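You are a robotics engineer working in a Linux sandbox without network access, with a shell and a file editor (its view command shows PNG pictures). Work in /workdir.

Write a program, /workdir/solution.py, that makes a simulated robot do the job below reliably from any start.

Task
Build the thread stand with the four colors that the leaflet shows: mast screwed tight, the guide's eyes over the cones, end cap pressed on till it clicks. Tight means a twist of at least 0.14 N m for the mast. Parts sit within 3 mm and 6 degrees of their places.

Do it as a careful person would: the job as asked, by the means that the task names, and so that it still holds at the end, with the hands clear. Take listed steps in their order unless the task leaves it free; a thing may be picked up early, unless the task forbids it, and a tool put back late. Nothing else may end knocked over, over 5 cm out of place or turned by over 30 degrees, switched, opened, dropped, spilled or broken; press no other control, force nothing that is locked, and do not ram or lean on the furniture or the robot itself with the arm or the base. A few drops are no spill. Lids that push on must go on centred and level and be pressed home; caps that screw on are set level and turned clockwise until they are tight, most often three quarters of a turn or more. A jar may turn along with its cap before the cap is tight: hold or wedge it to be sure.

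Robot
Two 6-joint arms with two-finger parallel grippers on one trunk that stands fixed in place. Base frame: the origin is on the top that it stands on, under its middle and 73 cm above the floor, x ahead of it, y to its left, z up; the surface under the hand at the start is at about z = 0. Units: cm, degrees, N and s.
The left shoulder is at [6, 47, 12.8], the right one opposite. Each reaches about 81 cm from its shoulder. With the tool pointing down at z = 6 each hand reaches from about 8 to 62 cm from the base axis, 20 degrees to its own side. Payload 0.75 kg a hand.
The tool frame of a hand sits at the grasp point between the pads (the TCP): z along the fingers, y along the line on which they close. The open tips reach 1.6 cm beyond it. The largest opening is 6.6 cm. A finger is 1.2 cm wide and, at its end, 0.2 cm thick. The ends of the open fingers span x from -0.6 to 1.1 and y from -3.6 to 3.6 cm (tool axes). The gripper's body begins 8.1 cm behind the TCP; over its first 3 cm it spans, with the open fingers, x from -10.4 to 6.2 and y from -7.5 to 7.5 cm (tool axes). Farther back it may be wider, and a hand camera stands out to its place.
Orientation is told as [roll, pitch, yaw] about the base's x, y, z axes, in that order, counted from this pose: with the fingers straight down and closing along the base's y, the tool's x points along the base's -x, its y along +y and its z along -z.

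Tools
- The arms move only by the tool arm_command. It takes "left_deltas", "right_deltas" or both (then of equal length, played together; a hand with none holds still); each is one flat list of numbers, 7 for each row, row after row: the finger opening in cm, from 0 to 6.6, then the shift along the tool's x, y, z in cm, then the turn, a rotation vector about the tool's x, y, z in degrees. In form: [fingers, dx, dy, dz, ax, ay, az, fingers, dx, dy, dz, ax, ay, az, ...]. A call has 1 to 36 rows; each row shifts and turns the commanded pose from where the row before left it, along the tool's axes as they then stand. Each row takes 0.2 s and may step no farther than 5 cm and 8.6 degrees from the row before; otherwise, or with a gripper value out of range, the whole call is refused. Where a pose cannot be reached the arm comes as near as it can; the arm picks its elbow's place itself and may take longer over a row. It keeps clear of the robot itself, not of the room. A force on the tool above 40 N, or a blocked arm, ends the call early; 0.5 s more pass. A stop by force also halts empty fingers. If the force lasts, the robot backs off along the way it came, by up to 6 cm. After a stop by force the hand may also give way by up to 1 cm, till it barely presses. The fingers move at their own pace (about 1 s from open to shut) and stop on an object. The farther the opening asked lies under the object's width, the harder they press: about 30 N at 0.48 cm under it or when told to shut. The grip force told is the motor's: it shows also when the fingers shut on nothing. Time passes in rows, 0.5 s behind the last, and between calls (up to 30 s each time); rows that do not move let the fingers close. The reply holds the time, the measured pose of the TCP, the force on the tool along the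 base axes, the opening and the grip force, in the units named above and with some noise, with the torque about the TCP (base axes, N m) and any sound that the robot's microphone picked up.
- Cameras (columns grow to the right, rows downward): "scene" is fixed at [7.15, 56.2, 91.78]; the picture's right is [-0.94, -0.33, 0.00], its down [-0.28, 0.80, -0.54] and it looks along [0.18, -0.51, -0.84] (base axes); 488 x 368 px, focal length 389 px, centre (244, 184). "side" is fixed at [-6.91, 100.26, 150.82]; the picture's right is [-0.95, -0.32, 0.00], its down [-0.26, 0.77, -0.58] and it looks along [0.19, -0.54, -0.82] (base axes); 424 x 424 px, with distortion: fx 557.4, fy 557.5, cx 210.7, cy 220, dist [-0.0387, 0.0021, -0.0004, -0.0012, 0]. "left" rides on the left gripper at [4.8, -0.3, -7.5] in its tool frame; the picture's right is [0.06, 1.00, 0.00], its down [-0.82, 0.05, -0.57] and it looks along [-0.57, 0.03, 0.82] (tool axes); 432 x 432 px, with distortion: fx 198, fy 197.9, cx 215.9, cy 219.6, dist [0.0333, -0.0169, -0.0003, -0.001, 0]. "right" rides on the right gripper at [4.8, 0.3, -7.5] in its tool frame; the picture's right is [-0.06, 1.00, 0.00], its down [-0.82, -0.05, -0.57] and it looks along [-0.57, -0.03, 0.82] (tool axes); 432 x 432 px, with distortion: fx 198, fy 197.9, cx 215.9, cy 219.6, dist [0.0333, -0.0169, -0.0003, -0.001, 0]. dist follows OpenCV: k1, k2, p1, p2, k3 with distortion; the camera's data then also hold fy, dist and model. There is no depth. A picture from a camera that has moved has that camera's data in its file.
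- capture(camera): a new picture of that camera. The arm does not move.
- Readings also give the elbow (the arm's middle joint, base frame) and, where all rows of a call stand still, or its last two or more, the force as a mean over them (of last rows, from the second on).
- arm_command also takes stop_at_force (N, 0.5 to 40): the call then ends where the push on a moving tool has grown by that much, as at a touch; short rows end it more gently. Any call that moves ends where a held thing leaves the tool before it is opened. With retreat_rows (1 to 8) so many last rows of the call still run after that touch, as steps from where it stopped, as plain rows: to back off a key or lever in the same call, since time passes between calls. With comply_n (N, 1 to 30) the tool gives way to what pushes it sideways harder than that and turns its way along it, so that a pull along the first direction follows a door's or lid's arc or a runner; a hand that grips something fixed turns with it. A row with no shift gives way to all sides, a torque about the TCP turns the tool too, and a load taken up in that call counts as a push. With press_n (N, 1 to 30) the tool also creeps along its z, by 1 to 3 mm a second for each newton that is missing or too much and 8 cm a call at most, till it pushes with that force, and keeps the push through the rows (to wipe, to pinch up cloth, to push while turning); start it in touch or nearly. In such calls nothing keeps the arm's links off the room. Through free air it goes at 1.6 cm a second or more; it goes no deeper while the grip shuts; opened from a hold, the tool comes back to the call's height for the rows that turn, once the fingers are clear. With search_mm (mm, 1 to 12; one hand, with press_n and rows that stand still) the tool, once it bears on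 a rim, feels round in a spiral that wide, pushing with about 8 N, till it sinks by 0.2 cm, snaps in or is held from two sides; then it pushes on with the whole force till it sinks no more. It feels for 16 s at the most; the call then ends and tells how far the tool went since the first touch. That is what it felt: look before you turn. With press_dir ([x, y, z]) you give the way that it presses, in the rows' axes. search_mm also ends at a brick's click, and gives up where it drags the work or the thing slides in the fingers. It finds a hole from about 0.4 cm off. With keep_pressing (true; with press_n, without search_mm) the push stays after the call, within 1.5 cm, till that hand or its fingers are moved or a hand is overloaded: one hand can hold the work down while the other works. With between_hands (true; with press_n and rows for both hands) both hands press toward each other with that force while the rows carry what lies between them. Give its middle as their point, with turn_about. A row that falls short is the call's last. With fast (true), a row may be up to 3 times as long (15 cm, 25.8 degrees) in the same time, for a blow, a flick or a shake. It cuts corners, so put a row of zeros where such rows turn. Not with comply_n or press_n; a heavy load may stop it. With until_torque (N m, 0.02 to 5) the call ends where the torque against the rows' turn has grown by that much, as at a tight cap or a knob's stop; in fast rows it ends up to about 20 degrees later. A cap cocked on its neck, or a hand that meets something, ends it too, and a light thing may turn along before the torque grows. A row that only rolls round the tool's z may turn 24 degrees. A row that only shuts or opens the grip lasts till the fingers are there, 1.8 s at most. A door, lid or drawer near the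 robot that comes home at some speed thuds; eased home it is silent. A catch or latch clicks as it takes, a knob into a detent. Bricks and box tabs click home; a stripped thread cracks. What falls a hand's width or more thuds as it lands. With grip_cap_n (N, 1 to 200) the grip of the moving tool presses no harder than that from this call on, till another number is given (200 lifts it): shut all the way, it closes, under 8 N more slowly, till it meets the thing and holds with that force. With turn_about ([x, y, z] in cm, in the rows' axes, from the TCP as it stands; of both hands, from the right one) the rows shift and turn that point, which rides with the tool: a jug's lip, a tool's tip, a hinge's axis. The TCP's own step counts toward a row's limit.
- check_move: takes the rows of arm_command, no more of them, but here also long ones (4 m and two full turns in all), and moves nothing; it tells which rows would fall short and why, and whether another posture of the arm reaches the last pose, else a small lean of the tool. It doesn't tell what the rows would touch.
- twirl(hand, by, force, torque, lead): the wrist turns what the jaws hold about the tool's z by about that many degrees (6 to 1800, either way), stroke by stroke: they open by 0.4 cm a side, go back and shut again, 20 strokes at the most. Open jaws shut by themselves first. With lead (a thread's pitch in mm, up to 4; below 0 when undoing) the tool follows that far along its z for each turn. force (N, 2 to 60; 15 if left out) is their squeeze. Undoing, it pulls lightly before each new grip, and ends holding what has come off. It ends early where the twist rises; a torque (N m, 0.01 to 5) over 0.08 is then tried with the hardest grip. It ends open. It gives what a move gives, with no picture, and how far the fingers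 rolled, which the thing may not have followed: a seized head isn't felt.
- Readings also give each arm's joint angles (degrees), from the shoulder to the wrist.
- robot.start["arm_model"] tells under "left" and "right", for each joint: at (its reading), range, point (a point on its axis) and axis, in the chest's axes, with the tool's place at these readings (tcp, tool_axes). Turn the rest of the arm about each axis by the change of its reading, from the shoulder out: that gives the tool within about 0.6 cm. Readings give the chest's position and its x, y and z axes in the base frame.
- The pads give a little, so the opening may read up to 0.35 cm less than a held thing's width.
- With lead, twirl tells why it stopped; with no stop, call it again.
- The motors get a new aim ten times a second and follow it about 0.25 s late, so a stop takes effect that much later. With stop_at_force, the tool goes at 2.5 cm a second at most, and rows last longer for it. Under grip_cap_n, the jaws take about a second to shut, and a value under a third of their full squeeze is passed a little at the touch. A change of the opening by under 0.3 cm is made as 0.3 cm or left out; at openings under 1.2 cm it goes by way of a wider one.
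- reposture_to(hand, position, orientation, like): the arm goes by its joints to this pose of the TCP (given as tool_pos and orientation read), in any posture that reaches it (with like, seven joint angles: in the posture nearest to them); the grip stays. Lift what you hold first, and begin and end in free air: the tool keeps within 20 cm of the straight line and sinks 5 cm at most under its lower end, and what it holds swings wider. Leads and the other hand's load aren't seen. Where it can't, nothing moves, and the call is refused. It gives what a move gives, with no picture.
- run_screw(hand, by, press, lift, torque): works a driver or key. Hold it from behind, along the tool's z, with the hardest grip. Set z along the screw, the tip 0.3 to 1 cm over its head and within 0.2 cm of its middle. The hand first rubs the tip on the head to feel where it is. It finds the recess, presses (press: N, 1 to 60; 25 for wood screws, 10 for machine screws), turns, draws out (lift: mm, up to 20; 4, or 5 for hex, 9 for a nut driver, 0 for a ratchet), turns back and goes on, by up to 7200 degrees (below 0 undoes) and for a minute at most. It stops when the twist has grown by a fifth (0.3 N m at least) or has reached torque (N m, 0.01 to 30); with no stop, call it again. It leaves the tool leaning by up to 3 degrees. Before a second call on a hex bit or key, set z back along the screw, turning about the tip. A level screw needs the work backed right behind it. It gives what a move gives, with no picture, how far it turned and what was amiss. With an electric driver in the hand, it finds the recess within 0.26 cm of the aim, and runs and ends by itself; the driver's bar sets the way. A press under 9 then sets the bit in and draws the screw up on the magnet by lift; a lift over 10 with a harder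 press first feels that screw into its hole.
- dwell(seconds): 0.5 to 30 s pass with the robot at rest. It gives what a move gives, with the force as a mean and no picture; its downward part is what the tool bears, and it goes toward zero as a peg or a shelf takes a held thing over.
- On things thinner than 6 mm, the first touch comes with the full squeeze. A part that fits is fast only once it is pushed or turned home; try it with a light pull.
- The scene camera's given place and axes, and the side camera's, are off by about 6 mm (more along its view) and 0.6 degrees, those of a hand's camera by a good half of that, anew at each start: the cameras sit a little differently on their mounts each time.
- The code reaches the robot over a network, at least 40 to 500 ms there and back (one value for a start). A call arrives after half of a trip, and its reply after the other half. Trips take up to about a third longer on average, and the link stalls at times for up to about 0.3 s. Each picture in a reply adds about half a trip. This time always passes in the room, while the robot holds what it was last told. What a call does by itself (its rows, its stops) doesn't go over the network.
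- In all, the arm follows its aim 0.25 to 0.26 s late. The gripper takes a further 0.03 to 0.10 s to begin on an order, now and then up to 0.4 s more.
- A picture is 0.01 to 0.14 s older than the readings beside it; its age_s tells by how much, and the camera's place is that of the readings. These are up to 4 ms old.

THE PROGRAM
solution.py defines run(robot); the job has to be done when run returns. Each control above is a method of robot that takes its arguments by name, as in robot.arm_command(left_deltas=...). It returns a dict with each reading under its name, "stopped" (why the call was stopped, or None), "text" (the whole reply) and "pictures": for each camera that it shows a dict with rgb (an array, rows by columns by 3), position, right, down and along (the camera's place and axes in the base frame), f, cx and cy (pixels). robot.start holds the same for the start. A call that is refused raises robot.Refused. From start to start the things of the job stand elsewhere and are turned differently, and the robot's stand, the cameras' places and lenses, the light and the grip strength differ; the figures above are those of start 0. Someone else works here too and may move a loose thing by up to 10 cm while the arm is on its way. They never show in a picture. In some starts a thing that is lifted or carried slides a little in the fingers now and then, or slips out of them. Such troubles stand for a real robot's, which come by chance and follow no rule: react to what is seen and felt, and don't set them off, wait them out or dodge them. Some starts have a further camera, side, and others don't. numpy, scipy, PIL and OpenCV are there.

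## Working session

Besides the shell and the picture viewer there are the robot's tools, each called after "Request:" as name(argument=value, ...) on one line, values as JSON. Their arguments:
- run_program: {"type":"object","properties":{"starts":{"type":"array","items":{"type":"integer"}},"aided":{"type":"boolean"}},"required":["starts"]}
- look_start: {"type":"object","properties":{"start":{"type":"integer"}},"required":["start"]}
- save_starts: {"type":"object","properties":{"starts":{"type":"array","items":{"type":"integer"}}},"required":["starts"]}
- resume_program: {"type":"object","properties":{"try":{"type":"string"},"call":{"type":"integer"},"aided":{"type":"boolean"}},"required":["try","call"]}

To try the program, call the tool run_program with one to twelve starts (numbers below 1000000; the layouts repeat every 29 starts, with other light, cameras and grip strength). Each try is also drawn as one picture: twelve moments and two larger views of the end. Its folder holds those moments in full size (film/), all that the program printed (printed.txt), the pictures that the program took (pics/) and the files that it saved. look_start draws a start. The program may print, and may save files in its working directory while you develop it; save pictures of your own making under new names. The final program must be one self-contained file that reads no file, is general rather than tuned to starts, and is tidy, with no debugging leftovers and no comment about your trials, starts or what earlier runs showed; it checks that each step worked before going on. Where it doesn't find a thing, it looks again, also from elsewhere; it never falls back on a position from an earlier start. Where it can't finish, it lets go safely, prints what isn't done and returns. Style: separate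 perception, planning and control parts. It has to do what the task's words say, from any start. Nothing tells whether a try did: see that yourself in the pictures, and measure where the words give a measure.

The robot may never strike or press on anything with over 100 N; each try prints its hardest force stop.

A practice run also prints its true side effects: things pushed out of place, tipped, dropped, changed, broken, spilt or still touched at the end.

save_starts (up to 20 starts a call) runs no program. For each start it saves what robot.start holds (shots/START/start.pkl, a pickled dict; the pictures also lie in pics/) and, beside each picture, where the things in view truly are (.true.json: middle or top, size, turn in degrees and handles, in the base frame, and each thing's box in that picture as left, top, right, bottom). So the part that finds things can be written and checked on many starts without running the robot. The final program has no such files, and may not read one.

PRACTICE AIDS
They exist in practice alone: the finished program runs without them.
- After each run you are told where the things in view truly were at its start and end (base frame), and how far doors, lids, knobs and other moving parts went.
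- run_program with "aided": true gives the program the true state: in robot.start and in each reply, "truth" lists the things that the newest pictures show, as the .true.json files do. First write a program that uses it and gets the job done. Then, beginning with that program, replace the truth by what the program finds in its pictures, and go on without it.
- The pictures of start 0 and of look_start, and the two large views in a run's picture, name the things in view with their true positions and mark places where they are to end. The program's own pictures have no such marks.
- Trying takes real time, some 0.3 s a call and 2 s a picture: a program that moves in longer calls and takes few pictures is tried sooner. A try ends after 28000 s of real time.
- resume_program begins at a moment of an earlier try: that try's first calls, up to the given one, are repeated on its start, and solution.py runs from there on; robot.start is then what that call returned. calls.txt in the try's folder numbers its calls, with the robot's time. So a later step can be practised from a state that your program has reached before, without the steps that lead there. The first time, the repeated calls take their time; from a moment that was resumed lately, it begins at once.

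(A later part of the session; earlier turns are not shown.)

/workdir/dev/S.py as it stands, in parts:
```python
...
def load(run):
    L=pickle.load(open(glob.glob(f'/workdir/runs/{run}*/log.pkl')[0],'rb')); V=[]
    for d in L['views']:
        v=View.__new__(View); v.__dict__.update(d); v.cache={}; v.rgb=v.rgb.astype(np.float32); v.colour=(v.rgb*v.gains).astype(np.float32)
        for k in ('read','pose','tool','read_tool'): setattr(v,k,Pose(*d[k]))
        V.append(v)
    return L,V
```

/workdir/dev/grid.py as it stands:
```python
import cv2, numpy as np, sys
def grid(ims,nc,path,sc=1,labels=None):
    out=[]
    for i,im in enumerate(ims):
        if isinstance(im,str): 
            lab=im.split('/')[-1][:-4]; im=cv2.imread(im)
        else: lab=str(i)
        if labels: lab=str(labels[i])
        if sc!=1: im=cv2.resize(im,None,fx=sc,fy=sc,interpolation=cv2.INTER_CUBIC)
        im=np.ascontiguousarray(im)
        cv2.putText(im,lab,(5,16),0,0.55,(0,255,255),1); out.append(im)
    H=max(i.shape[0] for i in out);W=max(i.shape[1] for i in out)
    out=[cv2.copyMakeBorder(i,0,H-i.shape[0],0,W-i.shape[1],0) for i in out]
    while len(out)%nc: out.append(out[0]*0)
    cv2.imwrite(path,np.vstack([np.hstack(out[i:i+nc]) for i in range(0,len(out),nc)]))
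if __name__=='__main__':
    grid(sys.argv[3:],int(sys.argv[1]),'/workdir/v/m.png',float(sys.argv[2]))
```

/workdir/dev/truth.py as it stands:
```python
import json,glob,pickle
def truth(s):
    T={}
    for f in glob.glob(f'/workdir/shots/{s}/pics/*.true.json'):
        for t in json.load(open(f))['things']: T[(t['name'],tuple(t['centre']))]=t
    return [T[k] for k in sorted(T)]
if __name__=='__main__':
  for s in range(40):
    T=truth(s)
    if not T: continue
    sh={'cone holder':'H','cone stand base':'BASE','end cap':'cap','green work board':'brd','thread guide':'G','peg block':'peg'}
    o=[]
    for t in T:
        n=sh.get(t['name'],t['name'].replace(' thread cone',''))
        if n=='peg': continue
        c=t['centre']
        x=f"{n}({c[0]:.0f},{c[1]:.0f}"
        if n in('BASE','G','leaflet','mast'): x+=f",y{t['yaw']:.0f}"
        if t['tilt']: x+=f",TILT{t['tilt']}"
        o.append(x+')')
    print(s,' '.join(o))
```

```bash
cd /workdir; cat src/60_plan.py src/70_control.py
```

```text
# ======================================================================================
# Planning: free paths and grasps
# ======================================================================================
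SAFE_GAP = 1.5
EASY_POSTURE = np.array([[-150, 150], [-95, 64], [26, 170], [-130, 130], [14, 118], [-165, 165]])


def ground_height(board, points):
    """Height of the board or the table under each point."""
    return BOARD_TOP * (np.abs(board.local(points)[..., :2]) < BOARD_HALF + 0.3).all(-1)


def segment_distance(points, a, b):
    along = np.clip((points - a) @ (b - a) / ((b - a) @ (b - a)), 0, 1)
    return np.linalg.norm(points - a - along[:, None] * (b - a), axis=1).min(initial=99.0)


class Space:
    """The room as one arm meets it, with what that arm carries."""

    def __init__(self, arm, board, obstacles, opening, load=None):
        self.arm, self.board, self.obstacles, self.load = arm, board, obstacles, load
        self.tall = obstacles[obstacles[:, 2] > 9]
        self.fingers = finger_shape(round(opening, 1))

    def posture(self, pose):
        """Joint angles for a tool pose, or None where it isn't in easy reach."""
        q = self.arm.solve(pose)
        if q is None or (q < EASY_POSTURE[:, 0]).any() or (q > EASY_POSTURE[:, 1]).any():
            return None
        return q

    def gap(self, q, low=False, loaded=True):
        """The least distance of arm and load from anything. Fingers may skim the ground if `low`."""
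        tool, joints = self.arm.place(q)
        body, fingers = tool(HAND_BODY.corners), tool(self.fingers.corners)
        hand = np.vstack([body, fingers])
        on_board = self.board.local(hand)
        local = tool.local(self.obstacles)
        skim = (fingers[:, 2] - ground_height(self.board, fingers)).min()
        gaps = [HAND_BODY.distance(local), self.fingers.distance(local) + 0.6 * low,
                (body[:, 2] - ground_height(self.board, body)).min(), 6.0 if low and skim > 0 else skim,
                (BOARD_HALF[0] + 2.5 + 0.45 * hand[:, 2] - on_board[:, 0]).min(),
                np.maximum(hand[:, 0] - 7, np.minimum(np.abs(hand[:, 1]) - 12, 30 - hand[:, 2])).min(),
                flat_distance(tool.p, joints[1]) - 14, (68 - np.abs(hand[:, 1])).min(),
                segment_distance(self.tall, joints[3], joints[4]) - 4.5,
                segment_distance(self.tall, joints[2], joints[3]) - 3.5,
                segment_distance(self.tall, joints[1], joints[2]) - 3.5]
        if self.load and loaded:
            pose = tool @ self.load.pose
            corners = pose(self.load.shape.corners)
            gaps += [self.load.shape.distance(pose.local(self.obstacles)),
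                     (corners[:, 2] - ground_height(self.board, corners)).min()]
        return min(gaps)

    def cost(self, pose, rise):
        """How awkward it is to work at a tool pose and up to `rise` above it; infinite if it can't be."""
        path = [self.posture(pose.raised(height)) for height in np.linspace(rise, 0, int(rise / 3.5) + 2)]
        if any(q is None for q in path):
            return np.inf
        worst = 0.0
        for q in path[::-1]:
            gap = self.gap(q, low=True, loaded=False)
            if gap < 0.8:
                return np.inf
            strain = (max(0, 45 - q[2]) / 10) ** 2 + (q[3] / 45) ** 2 + (max(0, 30 - q[4]) / 8) ** 2 + (q[5] / 110) ** 2
            worst = max(worst, strain + max(0, 3 - gap) ** 2)
        return worst

    def best(self, poses, rise):
        """The least awkward of some tool poses: (cost, pose)."""
        return min(((self.cost(pose, rise), pose) for pose in poses), key=lambda option: option[0])

    def line(self, start, goal):
        """Postures along a straight line between two tool poses, or None."""
        count = int(max(np.linalg.norm(goal.p - start.p), np.linalg.norm(rotvec(start.R.T @ goal.R)) / 4) / 1.5) + 2
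        path = [self.arm.solve(start.toward(goal, share)) for share in np.linspace(0, 1, count)]
        return None if any(q is None for q in path) else np.array(path)

    def _length(self, a, b):
        return float(np.abs((b - a) * [0.9, 0.9, 0.7, 0.35, 0.4, 0.25]).max())

    def _sweep(self, corners):
        steps = [np.linspace(a, b, int(self._length(a, b) / 1.2) + 2)[1:] for a, b in zip(corners, corners[1:])]
        return np.vstack([corners[0]] + steps)

    def _lifted(self, q, height):
        """This posture with the hand raised, and drawn in toward the shoulder as far as needed."""
        pose = self.arm.place(q)[0]
        inward = unit((self.arm.chain.shoulder - pose.p) * [1, 1, 0])
        options = (self.posture(pose.raised(height).shifted(inward * back)) for back in range(0, 18, 3))
        return next((found for found in options if found is not None), None) if height else q

    def route(self, start, goal):
        """A free path between two postures, by way of raised and side-stepped ones where needed."""
        ends = [min(SAFE_GAP, self.gap(q)) - 0.15 for q in (start, goal)]
        ups, downs = ([q for q in (self._lifted(end, height) for height in (0, 4, 8, 13, 19, 26)) if q is not None]
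                      for end in (start, goal))
        plans = []
        for up, down in itertools.product(ups, downs):
            plans.append([start, up, down, goal])
            for waist, elbow in ((0, 30), (-18, 0), (18, 0), (0, -20), (-18, 30), (18, 30)):
                middle = (up + down) / 2 + [waist, -0.6 * elbow, elbow, 0, -0.4 * elbow, waist]
                if (middle > EASY_POSTURE[:, 0]).all() and (middle < EASY_POSTURE[:, 1]).all():
                    plans.append([start, up, middle, down, goal])
        plans.sort(key=lambda plan: sum(self._length(a, b) for a, b in zip(plan, plan[1:])) + 6 * len(plan))

        @functools.lru_cache(maxsize=None)
        def free(a, b):
            for q in np.random.default_rng(0).permutation(self._sweep([np.array(a), np.array(b)])):
                need = min(SAFE_GAP, ends[0] + 0.15 * self._length(start, q), ends[1] + 0.15 * self._length(q, goal))
                if self.gap(q) < need:
                    return False
            return True

        for plan in plans:
            if all(free(tuple(a), tuple(b)) for a, b in zip(plan, plan[1:])):
                return self._sweep(plan)
        return None
# ======================================================================================
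# Control: moving soft arms accurately
# ======================================================================================
class Arm:
    """One arm. Its joints trail their commands by a sag and by a play that follows the last move."""
    SAG = np.array([0.0, -0.88, -0.45, 0.0, 0.0, 0.0])
    PLAY = np.array([0.18, 0.7, 0.45, 0.13, 0.2, 0.15])

    def __init__(self, hand, calibration):
        self.hand, self.calibration, self.chain = hand, calibration, calibration.chains[hand]
        self.play, self.way = self.PLAY.copy(), np.zeros(6)
        self.grip, self.load, self.aim = FULL_OPENING, None, None

    def note(self, reply):
        turn = Rotation.from_euler("xyz", reply[self.hand + "_orientation"], degrees=True).as_matrix()
        self.read = Pose(reply[self.hand + "_tool_pos"], turn @ TOOL_DOWN)
        self.opening = reply[self.hand + "_opening"]
        self.force = np.array(reply[self.hand + "_contact_force"])
        self.torque = np.array(reply[self.hand + "_torque"])
        joints, finer = np.array(reply[self.hand + "_joint angles"])[Chain.JOINTS], self.chain.inverse(self.read)
        self.read_q = finer if finer is not None and np.abs(finer - joints).max() < 2 else joints

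    def resume(self):
        """Takes the command to be where a free arm's would be."""
        self.aim = self.read_q + self.SAG + self.way * self.play

    @property
    def q(self):
        return self.read_q + self.calibration.offsets(self.hand, self.read_q)

    @property
    def pose(self):
        return self.place(self.q)[0]

    def place(self, q):
        """The true tool pose and a point on each joint's axis, for true joint angles."""
        tool, _, joints = self.chain.forward(q)
        return tool.shifted(self.calibration.shift(self.hand)), joints

    def solve(self, pose):
        return self.chain.inverse(pose.shifted(-self.calibration.shift(self.hand)))

    def cloud(self):
        tool, joints = self.place(self.q)
        links = np.vstack([np.linspace(joints[1], joints[2], 12), np.linspace(joints[2], joints[4], 12)])
        hand = np.vstack([HAND_BODY.cloud[::5], finger_shape(round(self.opening, 1)).cloud[::3]])
        return np.vstack([tool(hand)] + [links + 4 * side for side in np.vstack([np.eye(3), -np.eye(3)])])

    def paced(self, path, speed):
        """The path cut into rows of at most `speed` cm, with a gentle start and end."""
        poses = [self.chain.forward(q)[0] for q in path]
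        length = np.r_[0, np.cumsum([max(np.linalg.norm(b.p - a.p), 0.55 * np.linalg.norm(rotvec(a.R.T @ b.R)), 1e-6)
                                     for a, b in zip(poses, poses[1:])])]
        steps = next(s for s in (np.minimum(np.minimum(np.arange(1, n + 1), np.arange(n, 0, -1) - 0.4) / 2.5, 1)
                                 for n in itertools.count(1)) if speed * s.sum() >= length[-1])
        at = np.cumsum(steps) / steps.sum() * length[-1]
        return np.stack([np.interp(at, length, path[:, j]) for j in range(6)], 1)

    def rows(self, postures):
        """The rows that take the arm through these true postures."""
        rows, last, pose = [], self.q, self.chain.forward(self.aim)[0]
        for q in postures:
            self.way = np.where(np.abs(q - last) > 0.02, np.sign(q - last), self.way)
            last = np.where(np.abs(q - last) > 0.02, q, last)
            offsets = self.calibration.offsets(self.hand, q - self.calibration.offsets(self.hand, q))
            self.aim = q - offsets + self.SAG + self.way * self.play
            goal = self.chain.forward(self.aim)[0]
            count = int(max(np.linalg.norm(goal.p - pose.p) / 4.9, np.linalg.norm(rotvec(pose.R.T @ goal.R)) / 8.5)) + 1
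            for k in range(count):
                step = pose.toward(goal, k / count).inverse() @ pose.toward(goal, (k + 1) / count)
                rows.append([self.grip, *step.p, *rotvec(step.R)])
            pose = goal
        return rows

    def still(self, count=1):
        return [[self.grip, 0, 0, 0, 0, 0, 0]] * count


class Hands:
    """Both arms and their cameras."""

    def __init__(self, robot):
        self.robot = robot
        self.calibration = Calibration({hand: Chain(robot.start, hand) for hand in ("left", "right")})
        self.arms = self.left, self.right = [Arm(hand, self.calibration) for hand in ("left", "right")]
        self.gains = {hand: np.ones(3) for hand in ("left", "right")}
        self.note(robot.start)
        for arm in self.arms:
            arm.resume()

    def other(self, arm):
        return self.right if arm is self.left else self.left

    def note(self, reply):
        self.reply = reply
        for arm in self.arms:
            arm.note(reply)
        return reply

    def send(self, rows, **options):
        """Plays rows for one or both arms; tells why the robot stopped short, if it did."""
        count = max(len(own) for own in rows.values())
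        rows = {arm: own + arm.still(count - len(own)) for arm, own in rows.items()}
        for first in range(0, count, 36):
            deltas = {arm.hand + "_deltas": [float(v) for row in own[first:first + 36] for v in row]
                      for arm, own in rows.items()}
            stopped = self.note(self.robot.arm_command(**deltas, **options))["stopped"]
            if stopped:
                for arm in rows:
                    arm.way, arm.aim = np.zeros(6), arm.read_q.copy()
                return stopped
        return None

    def follow(self, paths, speed=3.5, free=True, **options):
        """Moves arms along paths of true postures. `free` tells that nothing is in the way."""
        ways = {arm: arm.way for arm in paths}
        stopped = self.send({arm: arm.rows(arm.paced(path, speed)) for arm, path in paths.items()}, **options)
        if free and not stopped:
            for arm, path in paths.items():
                turned = (ways[arm] * arm.way < 0) & (np.abs(path[-1] - path[0]) > 1.5)
                lesson = np.clip((path[-1] - arm.q) * arm.way, -0.5, 0.5) * turned
                arm.play = np.clip(arm.play + 0.06 * lesson, 0.6 * arm.PLAY, 1.8 * arm.PLAY)
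                arm.resume()
        return stopped

    def set_grip(self, arm, opening, **options):
        arm.grip = float(np.clip(opening, 0, FULL_OPENING))
        self.send({arm: arm.still(2)}, **options)

    def relax(self, arm):
        """Takes out of the command whatever pushes on the work, so that nothing springs on release."""
        arm.way = np.zeros(6)
        self.send({arm: arm.rows([arm.q]) + arm.still()})

    def nudge(self, arm, pose, point, free=True):
        """A small step that brings a point of the tool to where `pose` has it. Big joints that
        would have to turn back a little stay put, and the wrist makes up for them."""
        q, goal = arm.q, arm.solve(pose)
        if goal is None:
            raise Trouble("a place is out of reach")
        step = goal - q
        stuck = (step * arm.way < 0) & (np.abs(step) < [0.08, 0.35, 0.35, 0, 0, 0.5])
        if stuck.any():
            tool, axes, joints = arm.chain.forward(q)
            slope = Chain.jacobian(axes, joints, tool(point)) * np.array([0.02, 0.02, 0.02, 1, 1, 0.15])[:, None]
            rest = slope[:, ~stuck]
            step[~stuck] += np.linalg.solve(rest.T @ rest + 1e-3 * np.eye(rest.shape[1]),
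                                            rest.T @ slope[:, stuck] @ step[stuck])
            step[stuck] = 0
        return self.follow({arm: np.array([q, q + step])}, 2.0, free)

    def picture(self, arm):
        picture = self.robot.capture(camera=arm.hand)["pictures"][arm.hand]
        view = View(picture, arm.hand, arm.read_q, arm.read, arm.opening)
        self.gains[arm.hand] = view.balance(self.gains[arm.hand])
        return view

    def look(self, arm):
        view = self.picture(arm)
        self.calibration.add(view)
        return view
```

```bash
cd /workdir; cat dev/cell0.py dev/e3.py dev/rec.py dev/truthparts.py dev/build.py; sed -n 105,132p runs/010_start9/note.txt | cut -c1-220
```

```text
SURVEY = [(27, 17, 30, -35, 0), (31, 19, 30, -80, -12), (26, 22, 30, 10, 15), (38, 30, 30, -20, -12),
          (34, 36, 31, 100, 0), (30, 50, 31, 30, -10), (38, 52, 30, -70, 12)]
class Cell:
    def __init__(self, robot):
        self.hands = Hands(robot); self.parts = []
    def space(self, arm, ignore=(), opening=None):
        clouds = [p.pose(p.shape.cloud) for p in self.parts if p not in ignore] + [self.hands.other(arm).cloud()]
        return Space(arm, self.hands.calibration.board, np.vstack(clouds), arm.opening if opening is None else opening, arm.load)
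    def survey(self):
        H = self.hands; views = [H.picture(a) for a in H.arms]
        H.follow({a: np.array([a.q, a.solve(Pose(np.r_[a.pose.p[:2] - 4 * unit((a.pose.p - a.chain.shoulder)[:2]), 30], a.pose.R))]) for a in H.arms})
        for x, y, z, yaw, lean in SURVEY:
            H.follow({a: np.linspace(a.q, a.solve(tool_pose((x, s * y, z), s * yaw, lean)), 10) for a, s in zip(H.arms, (1, -1))}, 4.2)
            views += [H.picture(a) for a in H.arms]
        note('calib', H.calibration.solve(views), H.calibration.x); return views
    def go(self, arm, pose, ignore=(), speed=3.5):
        sp = self.space(arm, ignore); t = time.time(); path = sp.route(arm.q, arm.solve(pose))
        if path is None: raise Trouble('no route')
        self.hands.follow({arm: path}, speed); note('go miss', arm.pose.p - pose.p, 'plan %.2fs' % (time.time() - t), arm.play)
    def slide(self, arm, pose, speed=2.0, **k):
        s = self.hands.follow({arm: self.space(arm).line(arm.pose, pose)}, speed, **k); note('slide miss', arm.pose.p - pose.p); return s
    def settle(self, arm, pose, point, tol=0.05, n=5):
        for i in range(n):
            e = pose(point) - arm.pose(point)
            if np.hypot(*e[:2]) < tol and abs(e[2]) < 0.2: break
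            self.hands.nudge(arm, pose, point); note('nudge miss', arm.pose(point) - pose(point))
    def refit(self, part, views, spread=(.05, .05, 5, 1, 1, .03), **k):
        f = fit_pose(views, part.shape, part.pose, spread, [o for o in self.parts if o is not part], **k)
        note('fit', part.name, [v.index for v in views][-3:], pp(f.pose), 'moved', f.pose.p - part.pose.p, f.share, f.count)
        if f.holds(.4): part.pose = f.pose
        return f
    def named(self, n): return [p for p in self.parts if p.name == n]
def around(pose, height, lean): return [pose @ tool_pose((0, 0, height), yaw, lean) for yaw in range(0, 360, 15)]
FLAT = (.05, .05, 5, 1, 1, .03)
def choose(c, arm, part, seat, height, leans, wide, narrow, rise, drop, ignore=()):
    opts = []
    for lean in leans:
        a, g = c.space(arm, [part, *ignore], wide).best(around(part.pose, height, lean), rise); b, t = c.space(arm, [part], narrow).best(around(seat, height, lean), drop)
        opts.append((a + b + (lean / 15) ** 2, lean, g, t))
    cost, lean, g, t = min(opts, key=lambda o: o[0]); note('PART', part.name, cost, lean, pp(g), pp(t))
    if cost == np.inf: raise Trouble('no grasp')
    return g, t
def pick(c, arm, part, g, wide, rise, spread=(.05, .05, .01, 1, 1, .03)):
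    H = c.hands; hold = part.pose.inverse() @ g
    arm.grip = wide; c.go(arm, g.raised(rise)); c.refit(part, [H.look(arm)], spread); g = part.pose @ hold
    c.slide(arm, g.raised(.5)); c.settle(arm, g, np.zeros(3), .1); H.set_grip(arm, 0)
    arm.load = Part(part.name, part.shape, arm.pose.inverse() @ part.pose); c.parts.remove(part)
    if c.slide(arm, arm.pose.raised(4), 1.2): raise Trouble('lost')
def aim(c, arm, part, seat_of, keep_yaw=False):
    H = c.hands; base, = c.named('base')
    v = H.look(arm); part.pose = v.tool @ arm.load.pose; c.parts.append(part)
    c.refit(part, [v], (3, 3, 3, .3, .3, .3)); note('in hand was', pp(arm.load.pose.inverse())); arm.load.pose = v.tool.inverse() @ part.pose; note('now', pp(arm.load.pose.inverse()))
    c.refit(base, [v]); seat = arm.pose @ v.tool.inverse() @ seat_of(v); now = arm.pose @ arm.load.pose; c.parts.remove(part)
    return seat, (seat if keep_yaw else Pose(seat.p, swing(now.axis, seat.axis) @ now.R)) @ arm.load.pose.inverse()
def trial(c, arm, t, seat, top, off, depth=.9):
    pt = arm.load.pose.p; t = t.shifted(np.r_[off, 0])
    c.slide(arm, t.raised(top + 1.2), 1.5); c.settle(arm, t.raised(top + .4), pt, .04); before = arm.pose(pt) - seat.p
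    s = c.slide(arm, t.raised(top - depth), .5, free=False); f = arm.pose(pt) - seat.p; note('TRIAL', off, 'before', before, 'foot', f, 'depth', top - f[2], s, arm.force); return top - f[2] > .4
def letgo(c, arm, part, opening, rise):
    H = c.hands; H.relax(arm); part.pose = arm.pose @ arm.load.pose; H.set_grip(arm, opening); arm.load = None; arm.resume(); c.slide(arm, arm.pose.raised(rise)); c.parts.append(part)
def holder(c, part, k, offs):
    H = c.hands; L = H.left; base, = c.named('base')
    g, t = choose(c, L, part, base.pose @ Pose(PINS[k]), 2.5, (0, 10, 20, 30), 5.8, 4.6, 6, 8)
    pick(c, L, part, g, 5.8, 6); c.go(L, t.raised(PIN_LENGTH + 2), speed=2.8)
    for off in offs + [(0, 0)] * 3:
        seat, t = aim(c, L, part, lambda v: base.pose @ Pose(PINS[k]))
        if trial(c, L, t, seat, PIN_LENGTH, off) and off == (0, 0): break
        c.slide(L, t.raised(PIN_LENGTH + 2), 1.0, free=False); L.resume()
    else: raise Trouble('not in')
    c.slide(L, t.raised(.15), 1.0, free=False); note('foot', L.pose(L.load.pose.p) - seat.p, L.force)
    letgo(c, L, part, 5.0, 8); part.pose = seat
    v = H.look(L); c.refit(base, [v]); c.refit(part, [v], (1, 1, 1, .5, .5, .5)); note('on base', base.pose.local(part.pose.p))
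def cone(c, part, k):
    H = c.hands; R = H.right; base, = c.named('base'); so = lambda v=None: base.pose @ Pose(PINS[k] + [0, 0, .4])
    g, t = choose(c, R, part, so(), 8.0, (0, 10, 20, 30, 40, 48), 6.2, 5.4, 6, 7.5)
    pick(c, R, part, g, 6.2, 6); c.go(R, t.raised(7.5), speed=2.8); seat, t = aim(c, R, part, so)
    c.settle(R, t.raised(6.5), R.load.pose.p, .15, 2); c.slide(R, t.raised(-.3), 1.0, free=False); note('foot', R.pose(R.load.pose.p) - seat.p, R.force)
    letgo(c, R, part, 5.8, 6)
    v = H.look(R); c.refit(base, [v]); c.refit(part, [v], (1, 1, 1, .5, .5, .5)); note('on base', base.pose.local(part.pose.p))
def run(robot):
    robot = Logged(robot); c = Cell(robot); H = c.hands; L, R = H.arms
    try:
        views = c.survey(); c.parts = truth_parts(robot.start['truth'])
        for p in c.parts: c.refit(p, views)
        base, = c.named('base'); c.go(R, tool_pose((34, -30, 28), 30))
        offs = [[(.1, 0), (.2, 0)], [(0, .15), (0, -.25)], [(-.3, 0), (-.15, 0)], []]
        for k, part, o in zip((3, 2, 1, 0), sorted(c.named('holder'), key=lambda p: p.pose.p[1]), offs): holder(c, part, k, o)
        c.go(L, tool_pose((38, 32, 31), -30))
        for k, n in enumerate(('blue', 'white', 'black', 'beige')): cone(c, c.named(n)[0], k)
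        c.go(R, tool_pose((34, -25, 26), 30))
    except Exception: print(traceback.format_exc()[-900:])
    note('CALLS', robot.n); dump(robot, state=save_state(c))
import pickle, time, traceback, json
REC = {'views': [], 'calls': []}
def note(*a):
    with open('note.txt', 'a') as f:
        print(*[np.round(x, 2) if isinstance(x, (np.ndarray, float, np.floating)) else x for x in a], file=f)
def pp(p): return 'p%s t%.1f/%.0f y%.1f' % (np.round(p.p, 2), p.tilt, heading(p.axis), p.yaw)
np.set_printoptions(suppress=True, linewidth=200)
def _slim(v):
    d = dict(v.__dict__); d.pop('cache'); d['gains'] = d.pop('colour')[200:230, 200:230].sum((0, 1)) / np.maximum(v.rgb[200:230, 200:230].sum((0, 1)), 1e-6); d['rgb'] = v.rgb.astype(np.uint8)
    for k in ('read', 'pose', 'tool', 'read_tool'): d[k] = (d[k].p, d[k].R)
    return d
_picture = Hands.picture
def _pic(self, arm):
    v = _picture(self, arm); v.index = len(REC['views']); v.clock = self.reply['clock']; REC['views'].append(v); return v
Hands.picture = _pic
class Logged:
    def __init__(s, robot): s.r = robot; s.start = robot.start; s.Refused = robot.Refused; s.n = 0; s.truth = robot.start.get('truth')
    def __getattr__(s, name):
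        def call(**k):
            r = getattr(s.r, name)(**k); s.n += 1
            if r.get('truth'): s.truth = r['truth']
            if name != 'capture':
                hs = [h for h in ('left', 'right') if h + '_deltas' in k or k.get('hand') == h]
                o = {a: b for a, b in k.items() if not a.endswith('_deltas')}
                if 'clock' in r:
                    note('  #%d %.1fs' % (s.n, r['clock']), name if name != 'arm_command' else '', o or '', *[
                        '%s n%d %s %s F%s T%s g%.2f/%.0f' % (h[0], len(k.get(h + '_deltas', ())) // 7, r[h + '_tool_pos'], r[h + '_orientation'], r[h + '_contact_force'], r[h + '_torque'], r[h + '_opening'], r[h + '_gripper_force']) for h in hs], r['stopped'] or '')
                extra = [l for l in r['text'].split('\n') if not l.startswith(('left', 'right', 'clock', 'chest', 'stops so far'))]
                if extra: note('    TEXT', ' | '.join(extra)[:500])
                REC['calls'].append((name, k, {a: b for a, b in r.items() if a != 'pictures'}))
            return r
        return call
def dump(robot, **extra):
    st = {a: b for a, b in robot.start.items()}
    pickle.dump(dict(start=st, views=[_slim(v) for v in REC['views']], calls=REC['calls'], **extra), open('log.pkl', 'wb'))
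def save_state(c):
    cal = c.hands.calibration
    return dict(cal=(cal.x, cal.mean, cal.info), parts=[(p.name, p.pose.p, p.pose.R) for p in c.parts], gains=c.hands.gains,
                arms=[(a.way, a.aim, a.play, a.grip, a.load and (a.load.name, a.load.pose.p, a.load.pose.R)) for a in c.hands.arms])
def shape_of(n): return CONES.get(n) or dict(base=BASE, holder=HOLDER, mast=MAST, block=PEG_BLOCK, cap=CAP, guide=GUIDE)[n]
def load_state(c, s):
    cal = c.hands.calibration; cal.x, cal.mean, cal.info = s['cal']; c.hands.gains = s['gains']
    c.parts = [Part(n, shape_of(n), Pose(p, R)) for n, p, R in s['parts']]
    for a, (a.way, a.aim, a.play, a.grip, l) in zip(c.hands.arms, s['arms']): a.load = l and Part(l[0], shape_of(l[0]), Pose(*l[1:]))
def truth_parts(things):
    out=[]; seen=set()
    for t in things:
        k=(t['name'],tuple(t['centre']))
        if k in seen: continue
        seen.add(k); n=t['name']; x,y,_=t['centre']; z=t['foot_top_z'][0]
        if n=='cone stand base': out.append(Part('base',BASE,flat_pose(x,y,.9,t['yaw'])))
        elif n=='cone holder': out.append(Part('holder',HOLDER,flat_pose(x,y,z)))
        elif n.endswith('thread cone'): out.append(Part(n.split()[0],CONES[n.split()[0]],flat_pose(x,y,z)))
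        elif n=='mast': out.append(Part('mast',MAST,flat_pose(x,y,z)))
        elif n=='peg block': out.append(Part('block',PEG_BLOCK,flat_pose(x,y,z,t['yaw'])))
        elif n=='end cap': out.append(Part('cap',CAP,flat_pose(x,y,z)))
        elif n=='thread guide': out.append(Part('guide',GUIDE,flat_pose(x,y,z,t['yaw'])@Pose((0,2.85,0))))
    return out
import glob,sys
def text(extra=()):
    return '\n\n'.join(open(f).read().rstrip('\n')+'\n' for f in sorted(glob.glob('/workdir/src/*.py'))+list(extra)).replace('\n\n\n\n','\n\n\n')
if __name__=='__main__':
    open('/workdir/solution.py','w').write(text(sys.argv[1:]))
fit holder [20] p[27.53 -4.64  2.54] t0.1/82 y-90.5 moved [-0.   -0.04  0.13] 0.84 82
on base [11.32 -2.57  1.63]
PART holder 2.25 0 p[26.67 28.6   3.42] t180.0/64 y134.6 p[27.62  2.92  4.91] t180.0/97 y119.5
  #62 84.0s   l n13 [26.02, 29.68, 9.59] [-0.8, 1.4, -50.2] F[3.8, -4.4, -0.2] T[0.17, 0.07, -0.03] g5.77/0 
go miss [-0.11  0.08  0.17] plan 3.32s [0.19 0.59 0.39 0.15 0.16 0.21]
fit holder [21] p[26.67 28.6   0.92] t0.0/-116 y-0.4 moved [-0.  0. -0.] 0.0 0
  #64 86.1s   l n5 [26.14, 29.61, 3.88] [-0.6, 2.5, -50.9] F[0.6, -0.2, 2.8] T[0.05, 0.11, 0.02] g5.77/0 
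slide miss [ 0.01 -0.01 -0.05]
  #65 87.1s   l n1 [26.14, 29.63, 3.43] [-0.5, 2.3, -50.7] F[0.9, -0.8, 3.1] T[0.13, 0.12, -0.07] g5.77/0 
nudge miss [ 0.    0.01 -0.  ]
  #66 88.9s   l n2 [26.07, 29.68, 3.31] [-0.5, 2.3, -50.4] F[1.0, -1.3, 0.9] T[0.14, 0.09, -0.07] g0.00/26 
  #67 90.8s   l n6 [26.06, 29.72, 7.35] [-0.7, 2.0, -50.1] F[0.6, 0.4, -4.6] T[-0.1, -0.15, -0.01] g0.00/26 
slide miss [0.01 0.05 0.07]
  #68 94.1s   l n13 [27.68, 4.15, 12.77] [-0.4, 2.9, -65.7] F[-3.9, 8.4, -1.9] T[-0.11, -0.04, 0.03] g0.00/25 
go miss [ 0.05 -0.01 -0.34] plan 1.94s [0.19 0.53 0.4  0.15 0.17 0.21]
fit holder [22] p[27.6   2.79 10.52] t0.4/-48 y-15.5 moved [-0.1  -0.05  0.02] 0.01 1
in hand was p[-0.07  0.06  2.38] t179.8/67 y135.1
now p[-0.07  0.06  2.38] t179.8/67 y135.1
fit base [22] p[30.22  6.65  0.91] t0.0/-79 y-90.5 moved [ 0.02 -0.   -0.  ] 0.99 111
  #70 95.6s   l n2 [27.55, 4.38, 11.69] [-0.4, 3.1, -65.7] F[5.3, -10.1, 0.3] T[0.08, 0.05, 0.01] g0.00/26 
slide miss [-0.04 -0.01 -0.5 ]
  #71 96.5s   l n1 [27.53, 4.47, 11.36] [-0.4, 2.8, -65.7] F[5.4, -10.3, -0.1] T[0.14, 0.12, -0.03] g0.00/26 
nudge miss [-0.07  0.08 -0.03]
  #72 97.4s   l n1 [27.59, 4.39, 11.38] [-0.4, 2.6, -65.7] F[5.5, -9.4, 0.3] T[0.14, 0.1, 0.0] g0.00/26 
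nudge miss [-0.01 -0.01 -0.  ]
  #73 99.2s   l n5 [27.61, 4.36, 10.44] [-0.1, 1.8, -65.6] F[1.2, -1.0, 2.8] T[0.14, 0.1, 0.0] g0.00/26 
slide miss [ 0.02 -0.05  0.37]
TRIAL (0, 0.15) before [-0.01  0.14  6.7 ] foot [0.04 0.08 5.77] depth 0.53 None [ 1.2 -1.   2.8]
```

```bash
cd /workdir; cat dev/S.py dev/t11.py; python3 - <<'E'
import json,glob
for s in (9,19,16):
    f=sorted(glob.glob(f'shots/{s}/pics/*scene*.true.json'))
    if not f: f=sorted(glob.glob(f'shots/{s}/**/*.true.json',recursive=True))
    d=json.load(open(f[0]))
    d=d if isinstance(d,list) else d.get('things',d)
    for t in d:
        if s==9 and t['name'] in('mast','thread guide','end cap','cone stand base','peg block') or s!=9 and t['name']=='end cap': print(s,json.dumps(t))
E
```

```text
import sys,glob,pickle,time; sys.path.insert(0,'/workdir/dev')
for _f in sorted(glob.glob('/workdir/src/*.py')): exec(compile(open(_f).read(),_f,'exec'))
from grid import grid
np.set_printoptions(suppress=True,linewidth=200,precision=2)
def rpose(st,h): return Pose(st[h+'_tool_pos'],Rotation.from_euler('xyz',st[h+'_orientation'],degrees=True).as_matrix()@TOOL_DOWN)
def probe_views(run):
    L=pickle.load(open(run+'/log.pkl','rb')); st=L[0]['r']; ch={h:Chain(st,h) for h in('left','right')}; V=[]
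    for e in L:
        if e['kind']=='cap' and e['c'] in ch:
            h=e['c']; v=View(e['r']['pictures'][h],h,np.array(e['state'][h+'_joint angles'])[Chain.JOINTS],rpose(e['state'],h),e['state'][h+'_opening']); v.balance(np.ones(3)); V.append(v)
    return ch,V

def shot_views(s):
    st=pickle.load(open(f'/workdir/shots/{s}/start.pkl','rb')); ch={h:Chain(st,h) for h in('left','right')}; V=[]
    for h in ch:
        v=View(st['pictures'][h],h,np.array(st[h+'_joint angles'])[Chain.JOINTS],rpose(st,h),st[h+'_opening']); v.balance(np.ones(3)); V.append(v)
    return ch,V
def bgr(v,sc=1,gain=1):
    im=np.clip(v.colour*gain,0,255).astype(np.uint8)[:,:,::-1].copy()
    return im if sc==1 else cv2.resize(im,None,fx=sc,fy=sc,interpolation=cv2.INTER_CUBIC)
def dots(im,uv,col,sc=1):
    for u in np.reshape(uv,(-1,2)):
        x,y=np.round((u+.5)*sc-.5).astype(int)
        if 0<=x<im.shape[1] and 0<=y<im.shape[0]: im[y:y+1+(sc>1.5),x:x+1+(sc>1.5)]=col
def overlay(v,parts,sc=2,gain=1.3,metal=True):
    im=bgr(v,sc,gain)
    for p in parts:
        P,n=contour(v,p.shape.pieces,p.shape.holes,p.pose,finger_hulls(v),3 if sc<3 else 2); dots(im,v.project(P),(255,0,255),sc)
        if metal and p.shape.metal:
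            P,n=contour(v,p.shape.metal,[],p.pose,finger_hulls(v),4 if sc<3 else 2); dots(im,v.project(P),(255,255,0),sc)
    return im
def zoom(v,parts,at,half=60,n=380,gain=1.3):
    c=v.project(np.array(at,float)); sc=n/2/half
    M=np.array([[sc,0,n/2-c[0]*sc],[0,sc,n/2-c[1]*sc]]); im=cv2.warpAffine(bgr(v,1,gain),M,(n,n),flags=cv2.INTER_CUBIC)
    for p in parts:
        for pcs,h,col in ((p.shape.pieces,p.shape.holes,(255,0,255)),(p.shape.metal,[],(255,255,0))):
            if pcs: P,_=contour(v,pcs,h,p.pose,finger_hulls(v),2.5); dots(im,(v.project(P)-c)*sc+n/2,col,1)
    return im
def load(run):
    L=pickle.load(open(glob.glob(f'/workdir/runs/{run}*/log.pkl')[0],'rb')); V=[]
    for d in L['views']:
        v=View.__new__(View); v.__dict__.update(d); v.cache={}; v.rgb=v.rgb.astype(np.float32); v.colour=(v.rgb*v.gains).astype(np.float32)
        for k in ('read','pose','tool','read_tool'): setattr(v,k,Pose(*d[k]))
        V.append(v)
    return L,V
from shapefit import *
from scipy.optimize import minimize
def grad(v):
    if 'g' not in v.cache:
        t=blur(np.log(v.colour+25),0.7); v.cache['g']=np.concatenate([cv2.Sobel(t,cv2.CV_32F,1,0)[...,None].mean(2),cv2.Sobel(t,cv2.CV_32F,0,1)[...,None].mean(2)],2)/8
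    return v.cache['g']
def escore(views,shape,pose):
    s=0;n=0
    for v in views:
        P,nn=contour(v,shape.pieces,shape.holes,pose,finger_hulls(v),1.0); P=pose.local(P)
        if len(P)==0: continue
        g=sample(grad(v),v.project(pose(P))); e=np.sqrt(np.abs((g*nn).sum(1))+.002); s+=e.sum(); n+=len(e)
    return s/max(n,1)
def rimscore(views,pts,tan):
    s=0;n=0
    for v in views:
        uv=v.project(pts); t=unit(v.project(pts+.01*tan)-uv); k=v.inside(uv,4)
        g=sample(grad(v),uv); e=np.sqrt(np.abs(g[:,0]*t[:,1]-g[:,1]*t[:,0])+.002); s+=e[k].sum(); n+=k.sum()
    return s/max(n,1)
def circ(views,r,z,x,y,pose):
    P=ring(r,z,x,y); return rimscore(views,pose(P),(np.roll(P,-1,0)-np.roll(P,1,0))@pose.R.T)
def opt(f,x0,st=.1):
    x0=np.array(x0,float); r=minimize(lambda x:-f(x),x0,method='Nelder-Mead',options=dict(initial_simplex=np.vstack([x0,x0+st*np.eye(len(x0))]),xatol=.003,fatol=1e-5)); return r.x
if __name__=='__main__':
  for run,sel in (('runs/005_start18',slice(0,16)),('runs/004_start12',slice(0,96,1))):
    ch,V=probe_views(run); C=Calibration(ch); C.solve(V); ox,oy=C.x[-3]-34.5,C.x[-2]-2
    def base(x):
        o=plate_outline(*x[3:8],x[9]); return Shape([np.vstack([np.c_[o,np.full(len(o),z)] for z in (0,x[8])])]),flat_pose(x[0],x[1],.9,-90+x[2]*3)
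    VV=V[sel]
    x=shapefit(VV[:16] if '005' in run else VV[::3],base,[29.8+ox,2+oy,0,15,-5.9,.85,5.9,3,1.45,1.35],[1]*10,['slate','black']); B=base(x)[1]
    for u in (-11.2,-3.7,3.7,11.2):
        W=[v for v in VV if np.linalg.norm(v.pose.p-B([u,-2.5,5]))<26 and v.inside(v.project(B([u,-2.5,5])),20)][:20]
        f=lambda x:escore(W,Shape([lathe((x[2],1.5),(x[2],7.7),x=x[0],y=x[1])]),B)
        g=[(f([u+a,-2.5+b,.3]),u+a,-2.5+b) for a in np.arange(-.4,.41,.2) for b in np.arange(-.6,.61,.2)]
        _,a,b=max(g); print('pin',len(W),opt(f,[a,b,.3],.05).round(3))
    W=[v for v in VV if np.linalg.norm(v.pose.p-B([0,3.7,3]))<24 and v.inside(v.project(B([0,3.7,3])),20)][:20]
    print('boss top',len(W),opt(lambda x:circ(W,*x,B),[1.35,2.5,0,3.7]))
    print('stud',opt(lambda x:escore(W,Shape([lathe((x[2],2.5),(x[2],x[3]),x=x[0],y=x[1])]),B),[0,3.7,.42,3.8]))
  ch,V=probe_views('runs/005_start18'); C=Calibration(ch); C.solve(V); ox,oy=C.x[-3]-34.5,C.x[-2]-2
  near=lambda p,d,VV=V:[v for v in VV if np.linalg.norm(v.pose.p-p)<d and v.inside(v.project(np.array(p,float)),10)]
  for p in ([26,-28.5],[35,-19.5],[26,-19.5]):
    W=near(p+[11],24); B=Pose((p[0]+ox,p[1]+oy,.9))
    for z in (10.4,11): print('cone hole',len(W),opt(lambda x:circ(W,*x,B),[.75,z,0,0]),'rim',opt(lambda x:circ(W,*x,B),[1.25,z,0,0]))
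  W=near([27,41.8,23],20); B=Pose((27+ox,41.8+oy,2.5))
  print('collar+tip',len(W),opt(lambda x:escore(W,Shape([lathe((x[2],x[3]),(x[2],x[4]),x=x[0],y=x[1]),lathe((x[5],x[4]),(x[5],x[6]),x=x[0],y=x[1])]),B),[0,0,1.25,18.3,20,.38,22.5]))
  W=near([27,41.8,5],30)
  print('nut top',len(W),opt(lambda x:circ(W,*x,B),[.9,2,0,0]))
9 {"name": "cone stand base", "centre": [29.8, 7.0, 4.8], "size": [30.0, 11.8, 7.8], "yaw": -90.0, "tilt": 0, "foot_top_z": [0.9, 8.7], "box": [132, 192, 233, 268]}
9 {"name": "thread guide", "centre": [43.2, 7.0, 1.6], "size": [24.4, 8.3, 1.4], "yaw": -90.0, "tilt": 0, "foot_top_z": [0.9, 2.3], "box": [181, 184, 253, 227]}
9 {"name": "mast", "centre": [27.0, 46.8, 13.8], "size": [2.6, 2.6, 22.5], "yaw": -90.0, "tilt": 0, "foot_top_z": [2.5, 25.0], "box": [61, 100, 86, 172]}
9 {"name": "end cap", "centre": [40.0, 43.1, 1.9], "size": [2.2, 2.2, 2.0], "yaw": -10.0, "tilt": 0, "foot_top_z": [0.9, 2.9], "box": [123, 153, 131, 162]}
9 {"name": "peg block", "centre": [27.0, 46.8, 2.5], "size": [6.0, 6.0, 3.2], "yaw": -90.0, "tilt": 0, "foot_top_z": [0.9, 4.1], "box": [69, 162, 99, 183]}
19 {"name": "end cap", "centre": [40.3, 48.3, 1.4], "size": [2.2, 2.2, 2.0], "yaw": 100.0, "tilt": 30, "foot_top_z": [-0.2, 3.0], "box": [110, 132, 119, 140]}
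16 {"name": "end cap", "centre": [43.1, 48.7, 1.1], "size": [2.2, 2.2, 2.0], "yaw": -168.0, "tilt": 86, "foot_top_z": [-0.4, 2.6], "box": [135, 269, 143, 278]}
```

```bash
cd /workdir; python3 dev/truth.py | cut -c1-260 | head -32; ls runs; ls runs/010_start9 | head
```

```text
0 beige(35,-20) black(26,-38) blue(35,-37) H(26,33) H(35,24) H(35,33) H(43,39) BASE(21,4,y110,TILT6) cap(34,44) brd(34,2) leaflet(61,11,y-86) mast(27,42,y-90) red(26,-28) G(43,2,y-90) white(26,-20)
1 beige(35,-20) black(26,-38) blue(35,-35) H(26,24) H(35,24) H(40,34) H(42,43) BASE(25,4,y70) cap(47,27) brd(34,2) leaflet(61,16,y-87) mast(27,42,y-90) red(26,-28) G(44,-10,y-90) white(44,-30)
2 beige(35,-10) black(37,-27) blue(35,-18) H(26,34) H(35,34) H(42,35) H(44,43) BASE(23,13,y-57,TILT3) cap(44,52) brd(34,12) leaflet(61,20,y-89) mast(27,52,y-90) red(26,-18) G(44,16,y90) white(45,-15)
3 beige(35,-24) black(34,-56,TILT96) blue(41,-34) H(26,19) H(35,19) H(43,32) H(44,24) BASE(26,-3,y-113) cap(40,40) brd(34,-3) leaflet(61,7,y-90) mast(27,37,y-90) red(26,-34) G(43,-3,y-90) white(26,-24)
4 beige(35,-20) black(31,-40) blue(40,-35) H(26,24) H(26,33) H(35,24) H(38,44) BASE(26,1,y-76) cap(43,28) brd(34,2) leaflet(64,5,y-90) mast(27,42,y-90) red(26,-28) G(43,2,y-90) white(26,-20)
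5 beige(35,-20) black(38,-39) blue(43,-25) H(26,33) H(35,24) H(36,44) H(44,26) BASE(27,2,y92) cap(44,40) brd(34,2) leaflet(63,5,y-89) mast(27,42,y-90) red(26,-28) G(43,2,y-90) white(26,-20)
6 beige(35,-20) black(34,-52,TILT96) blue(39,-35) H(26,24) H(35,24) H(40,40) H(43,30) BASE(22,2,y-123,TILT4) cap(35,32) brd(34,2) leaflet(60,11,y-90) mast(27,42,y-90) red(26,-28) G(43,2,y-90) white(26,-20)
7 beige(36,-20) black(40,-38) blue(46,-25) H(34,29) H(34,21) H(35,48,TILT15) H(44,43) BASE(23,-0,y130,TILT2) cap(33,39) brd(35,2) leaflet(62,15,y-85) mast(27,41,y-89) red(27,-29) G(44,23,y91) white(31,-40)
8 beige(35,-14) black(33,-36) blue(40,-26) H(26,29) H(26,38) H(35,29) H(43,53,TILT15) BASE(30,7,y-90) cap(45,38) brd(34,7) leaflet(62,19,y-87) mast(27,47,y-90) red(26,-24) G(43,7,y-90) white(26,-14)
9 beige(35,-14) black(44,-26) blue(33,-25) H(26,29) H(26,38) H(35,27) H(43,51) BASE(30,7,y-90) cap(40,43) brd(34,7) leaflet(60,23,y-88) mast(27,47,y-90) red(26,-24) G(43,7,y-90) white(47,-17)
10 beige(35,-20) black(26,-38) blue(44,-26) H(26,33) H(35,24) H(36,33) H(44,34) BASE(23,0,y123,TILT2) cap(43,27) brd(34,2) leaflet(61,19,y-85) mast(27,42,y-90) red(26,-28) G(43,2,y-90) white(37,-39)
11 beige(35,-20) black(32,-42) blue(33,-32) H(26,33) H(35,24) H(40,47) H(44,37) BASE(26,2,y72) cap(42,28) brd(34,2) leaflet(63,14,y-90) mast(27,42,y-90) red(26,-28) G(43,5,y-93) white(44,-29)
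12 beige(34,-18) black(39,-38) blue(38,-28) H(26,24) H(36,22) H(42,43) H(46,25) BASE(30,2,y-90) cap(47,33) brd(34,2) leaflet(62,6,y-93) mast(27,42,y-90) red(26,-28) G(43,2,y-90) white(26,-20)
13 beige(35,-20) black(46,-25) blue(33,-51,TILT96) H(35,33) H(35,24) H(35,42) H(45,40) BASE(26,3,y89) cap(44,31) brd(34,2) leaflet(63,9,y-89) mast(27,42,y-90) red(26,-28) G(43,2,y-90) white(26,-20)
14 beige(35,-20) black(33,-51,TILT96) blue(35,-31) H(26,24) H(35,24) H(43,46) H(45,35) BASE(25,1,y100) cap(36,44) brd(34,2) leaflet(62,11,y-87) mast(27,42,y-90) red(26,-28) G(40,-0,y92) white(45,-25)
15 beige(35,-10) black(26,-28) blue(43,-17) H(26,34) H(26,43) H(35,34) H(45,53) BASE(23,11,y-118,TILT4) cap(44,47) brd(34,12) leaflet(60,25,y-90) mast(27,52,y-90) red(26,-18) G(43,12,y-90) white(34,-31)
16 beige(35,-20) black(38,-29) blue(39,-38) H(26,24) H(35,24) H(36,44) H(43,38) BASE(30,2,y-90) cap(43,49,TILT86) brd(34,2) leaflet(63,17,y-88) mast(27,42,y-90) red(26,-28) G(43,2,y-90) white(26,-20)
17 beige(36,-19) black(27,-37) blue(37,-37) H(27,24) H(35,32) H(35,24) H(46,32) BASE(20,1,y56,TILT4) cap(39,39) brd(35,2) leaflet(62,17,y-88) mast(28,42,y-90) red(27,-28) G(44,2,y-90) white(27,-19)
18 beige(35,-20) black(37,-40) blue(45,-26) H(26,24) H(35,24) H(35,33) H(43,32) BASE(30,2,y-90) cap(42,39) brd(34,2) leaflet(63,15,y-89) mast(27,42,y-90) red(26,-28) G(43,2,y-90) white(26,-20)
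19 beige(35,-20) black(47,-21) blue(32,-42) H(35,24) H(35,33) H(42,38) H(43,31) BASE(23,2,y84) cap(40,48,TILT30) brd(34,2) leaflet(62,13,y-91) mast(27,42,y-90) red(26,-28) G(36,3,y91) white(43,-31)
20 beige(35,-20) black(36,-36) blue(35,-28) H(35,24) H(40,48,TILT15) H(42,30) H(45,37) BASE(30,2,y-90) cap(34,32) brd(34,2) leaflet(62,16,y-88) mast(27,42,y-90) red(26,-28) G(44,5,y-96) white(26,-20)
21 beige(35,-24) black(39,-37) blue(44,-28) H(26,19) H(35,17) H(39,28) H(45,37) BASE(30,-3,y-90) cap(33,40) brd(34,-3) leaflet(61,11,y-90) mast(27,37,y-90) red(26,-34) G(44,-4,y96) white(26,-24)
23 beige(35,-10) black(42,-14) blue(36,-28) H(27,42) H(34,8) H(43,51) H(47,40) BASE(23,14,y92) cap(36,56) brd(35,12) leaflet(62,16,y-93) mast(28,51,y-90) red(26,-19) G(44,11,y-90) white(26,-10)
24 beige(35,-20) black(38,-30) blue(44,-22) H(26,33) H(36,22) H(36,48,TILT16) H(44,37) BASE(30,2,y-90) cap(43,44) brd(34,2) leaflet(64,17,y-90) mast(27,42,y-90) red(26,-28) G(44,-1,y-97) white(26,-20)
25 beige(35,-24) black(35,-44) blue(45,-26) H(26,19) H(26,28) H(35,19) H(46,32) BASE(30,-3,y-90) cap(45,38) brd(34,-3) leaflet(62,12,y-89) mast(27,37,y-90) red(26,-34) G(43,-3,y-90) white(26,-24)
26 beige(35,-14) black(35,-33) blue(44,-19) H(26,29) H(26,38) H(35,29) H(41,45) BASE(24,9,y115,TILT3) cap(46,35) brd(34,7) leaflet(62,22,y-87) mast(27,47,y-102) red(26,-24) G(43,7,y-90) white(26,-14)
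27 beige(35,-20) black(46,-22) blue(33,-38) H(26,24) H(26,33) H(35,24) H(41,33) BASE(30,2,y-90) cap(21,18) brd(34,2) leaflet(62,22,y-93) mast(27,42,y-90) red(26,-28) G(43,2,y-90) white(26,-20)
28 beige(35,-20) black(39,-38) blue(35,-28) H(35,24) H(35,40) H(43,36) H(44,27) BASE(30,2,y-90) cap(24,50) brd(34,2) leaflet(60,18,y-89) mast(27,42,y-90) red(26,-28) G(43,2,y-90) white(43,-26)
29 beige(35,-20) black(26,-38) blue(35,-37) H(26,33) H(35,24) H(35,33) H(43,39) BASE(21,4,y110,TILT6) cap(34,44) brd(34,2) leaflet(61,11,y-86) mast(27,42,y-90) red(26,-28) G(43,2,y-90) white(26,-20)
30 beige(35,-20) black(26,-38) blue(35,-35) H(26,24) H(35,24) H(40,34) H(42,43) BASE(25,4,y70) cap(47,27) brd(34,2) leaflet(61,16,y-87) mast(27,42,y-90) red(26,-28) G(44,-10,y-90) white(44,-30)
31 beige(35,-10) black(37,-27) blue(35,-18) H(26,34) H(35,34) H(42,35) H(44,43) BASE(23,13,y-57,TILT3) cap(44,52) brd(34,12) leaflet(61,20,y-89) mast(27,52,y-90) red(26,-18) G(44,16,y90) white(45,-15)
32 beige(35,-24) black(34,-56,TILT96) blue(41,-34) H(26,19) H(35,19) H(43,32) H(44,24) BASE(26,-3,y-113) cap(40,40) brd(34,-3) leaflet(61,7,y-90) mast(27,37,y-90) red(26,-34) G(43,-3,y-90) white(26,-24)
003_start0
004_start12
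004_start18
005_start18
006_start18
007_start18
008_start18
009_start18
010_start9
calls.txt
film
film.png
log.pkl
note.txt
pics
printed.txt
solution.py
```

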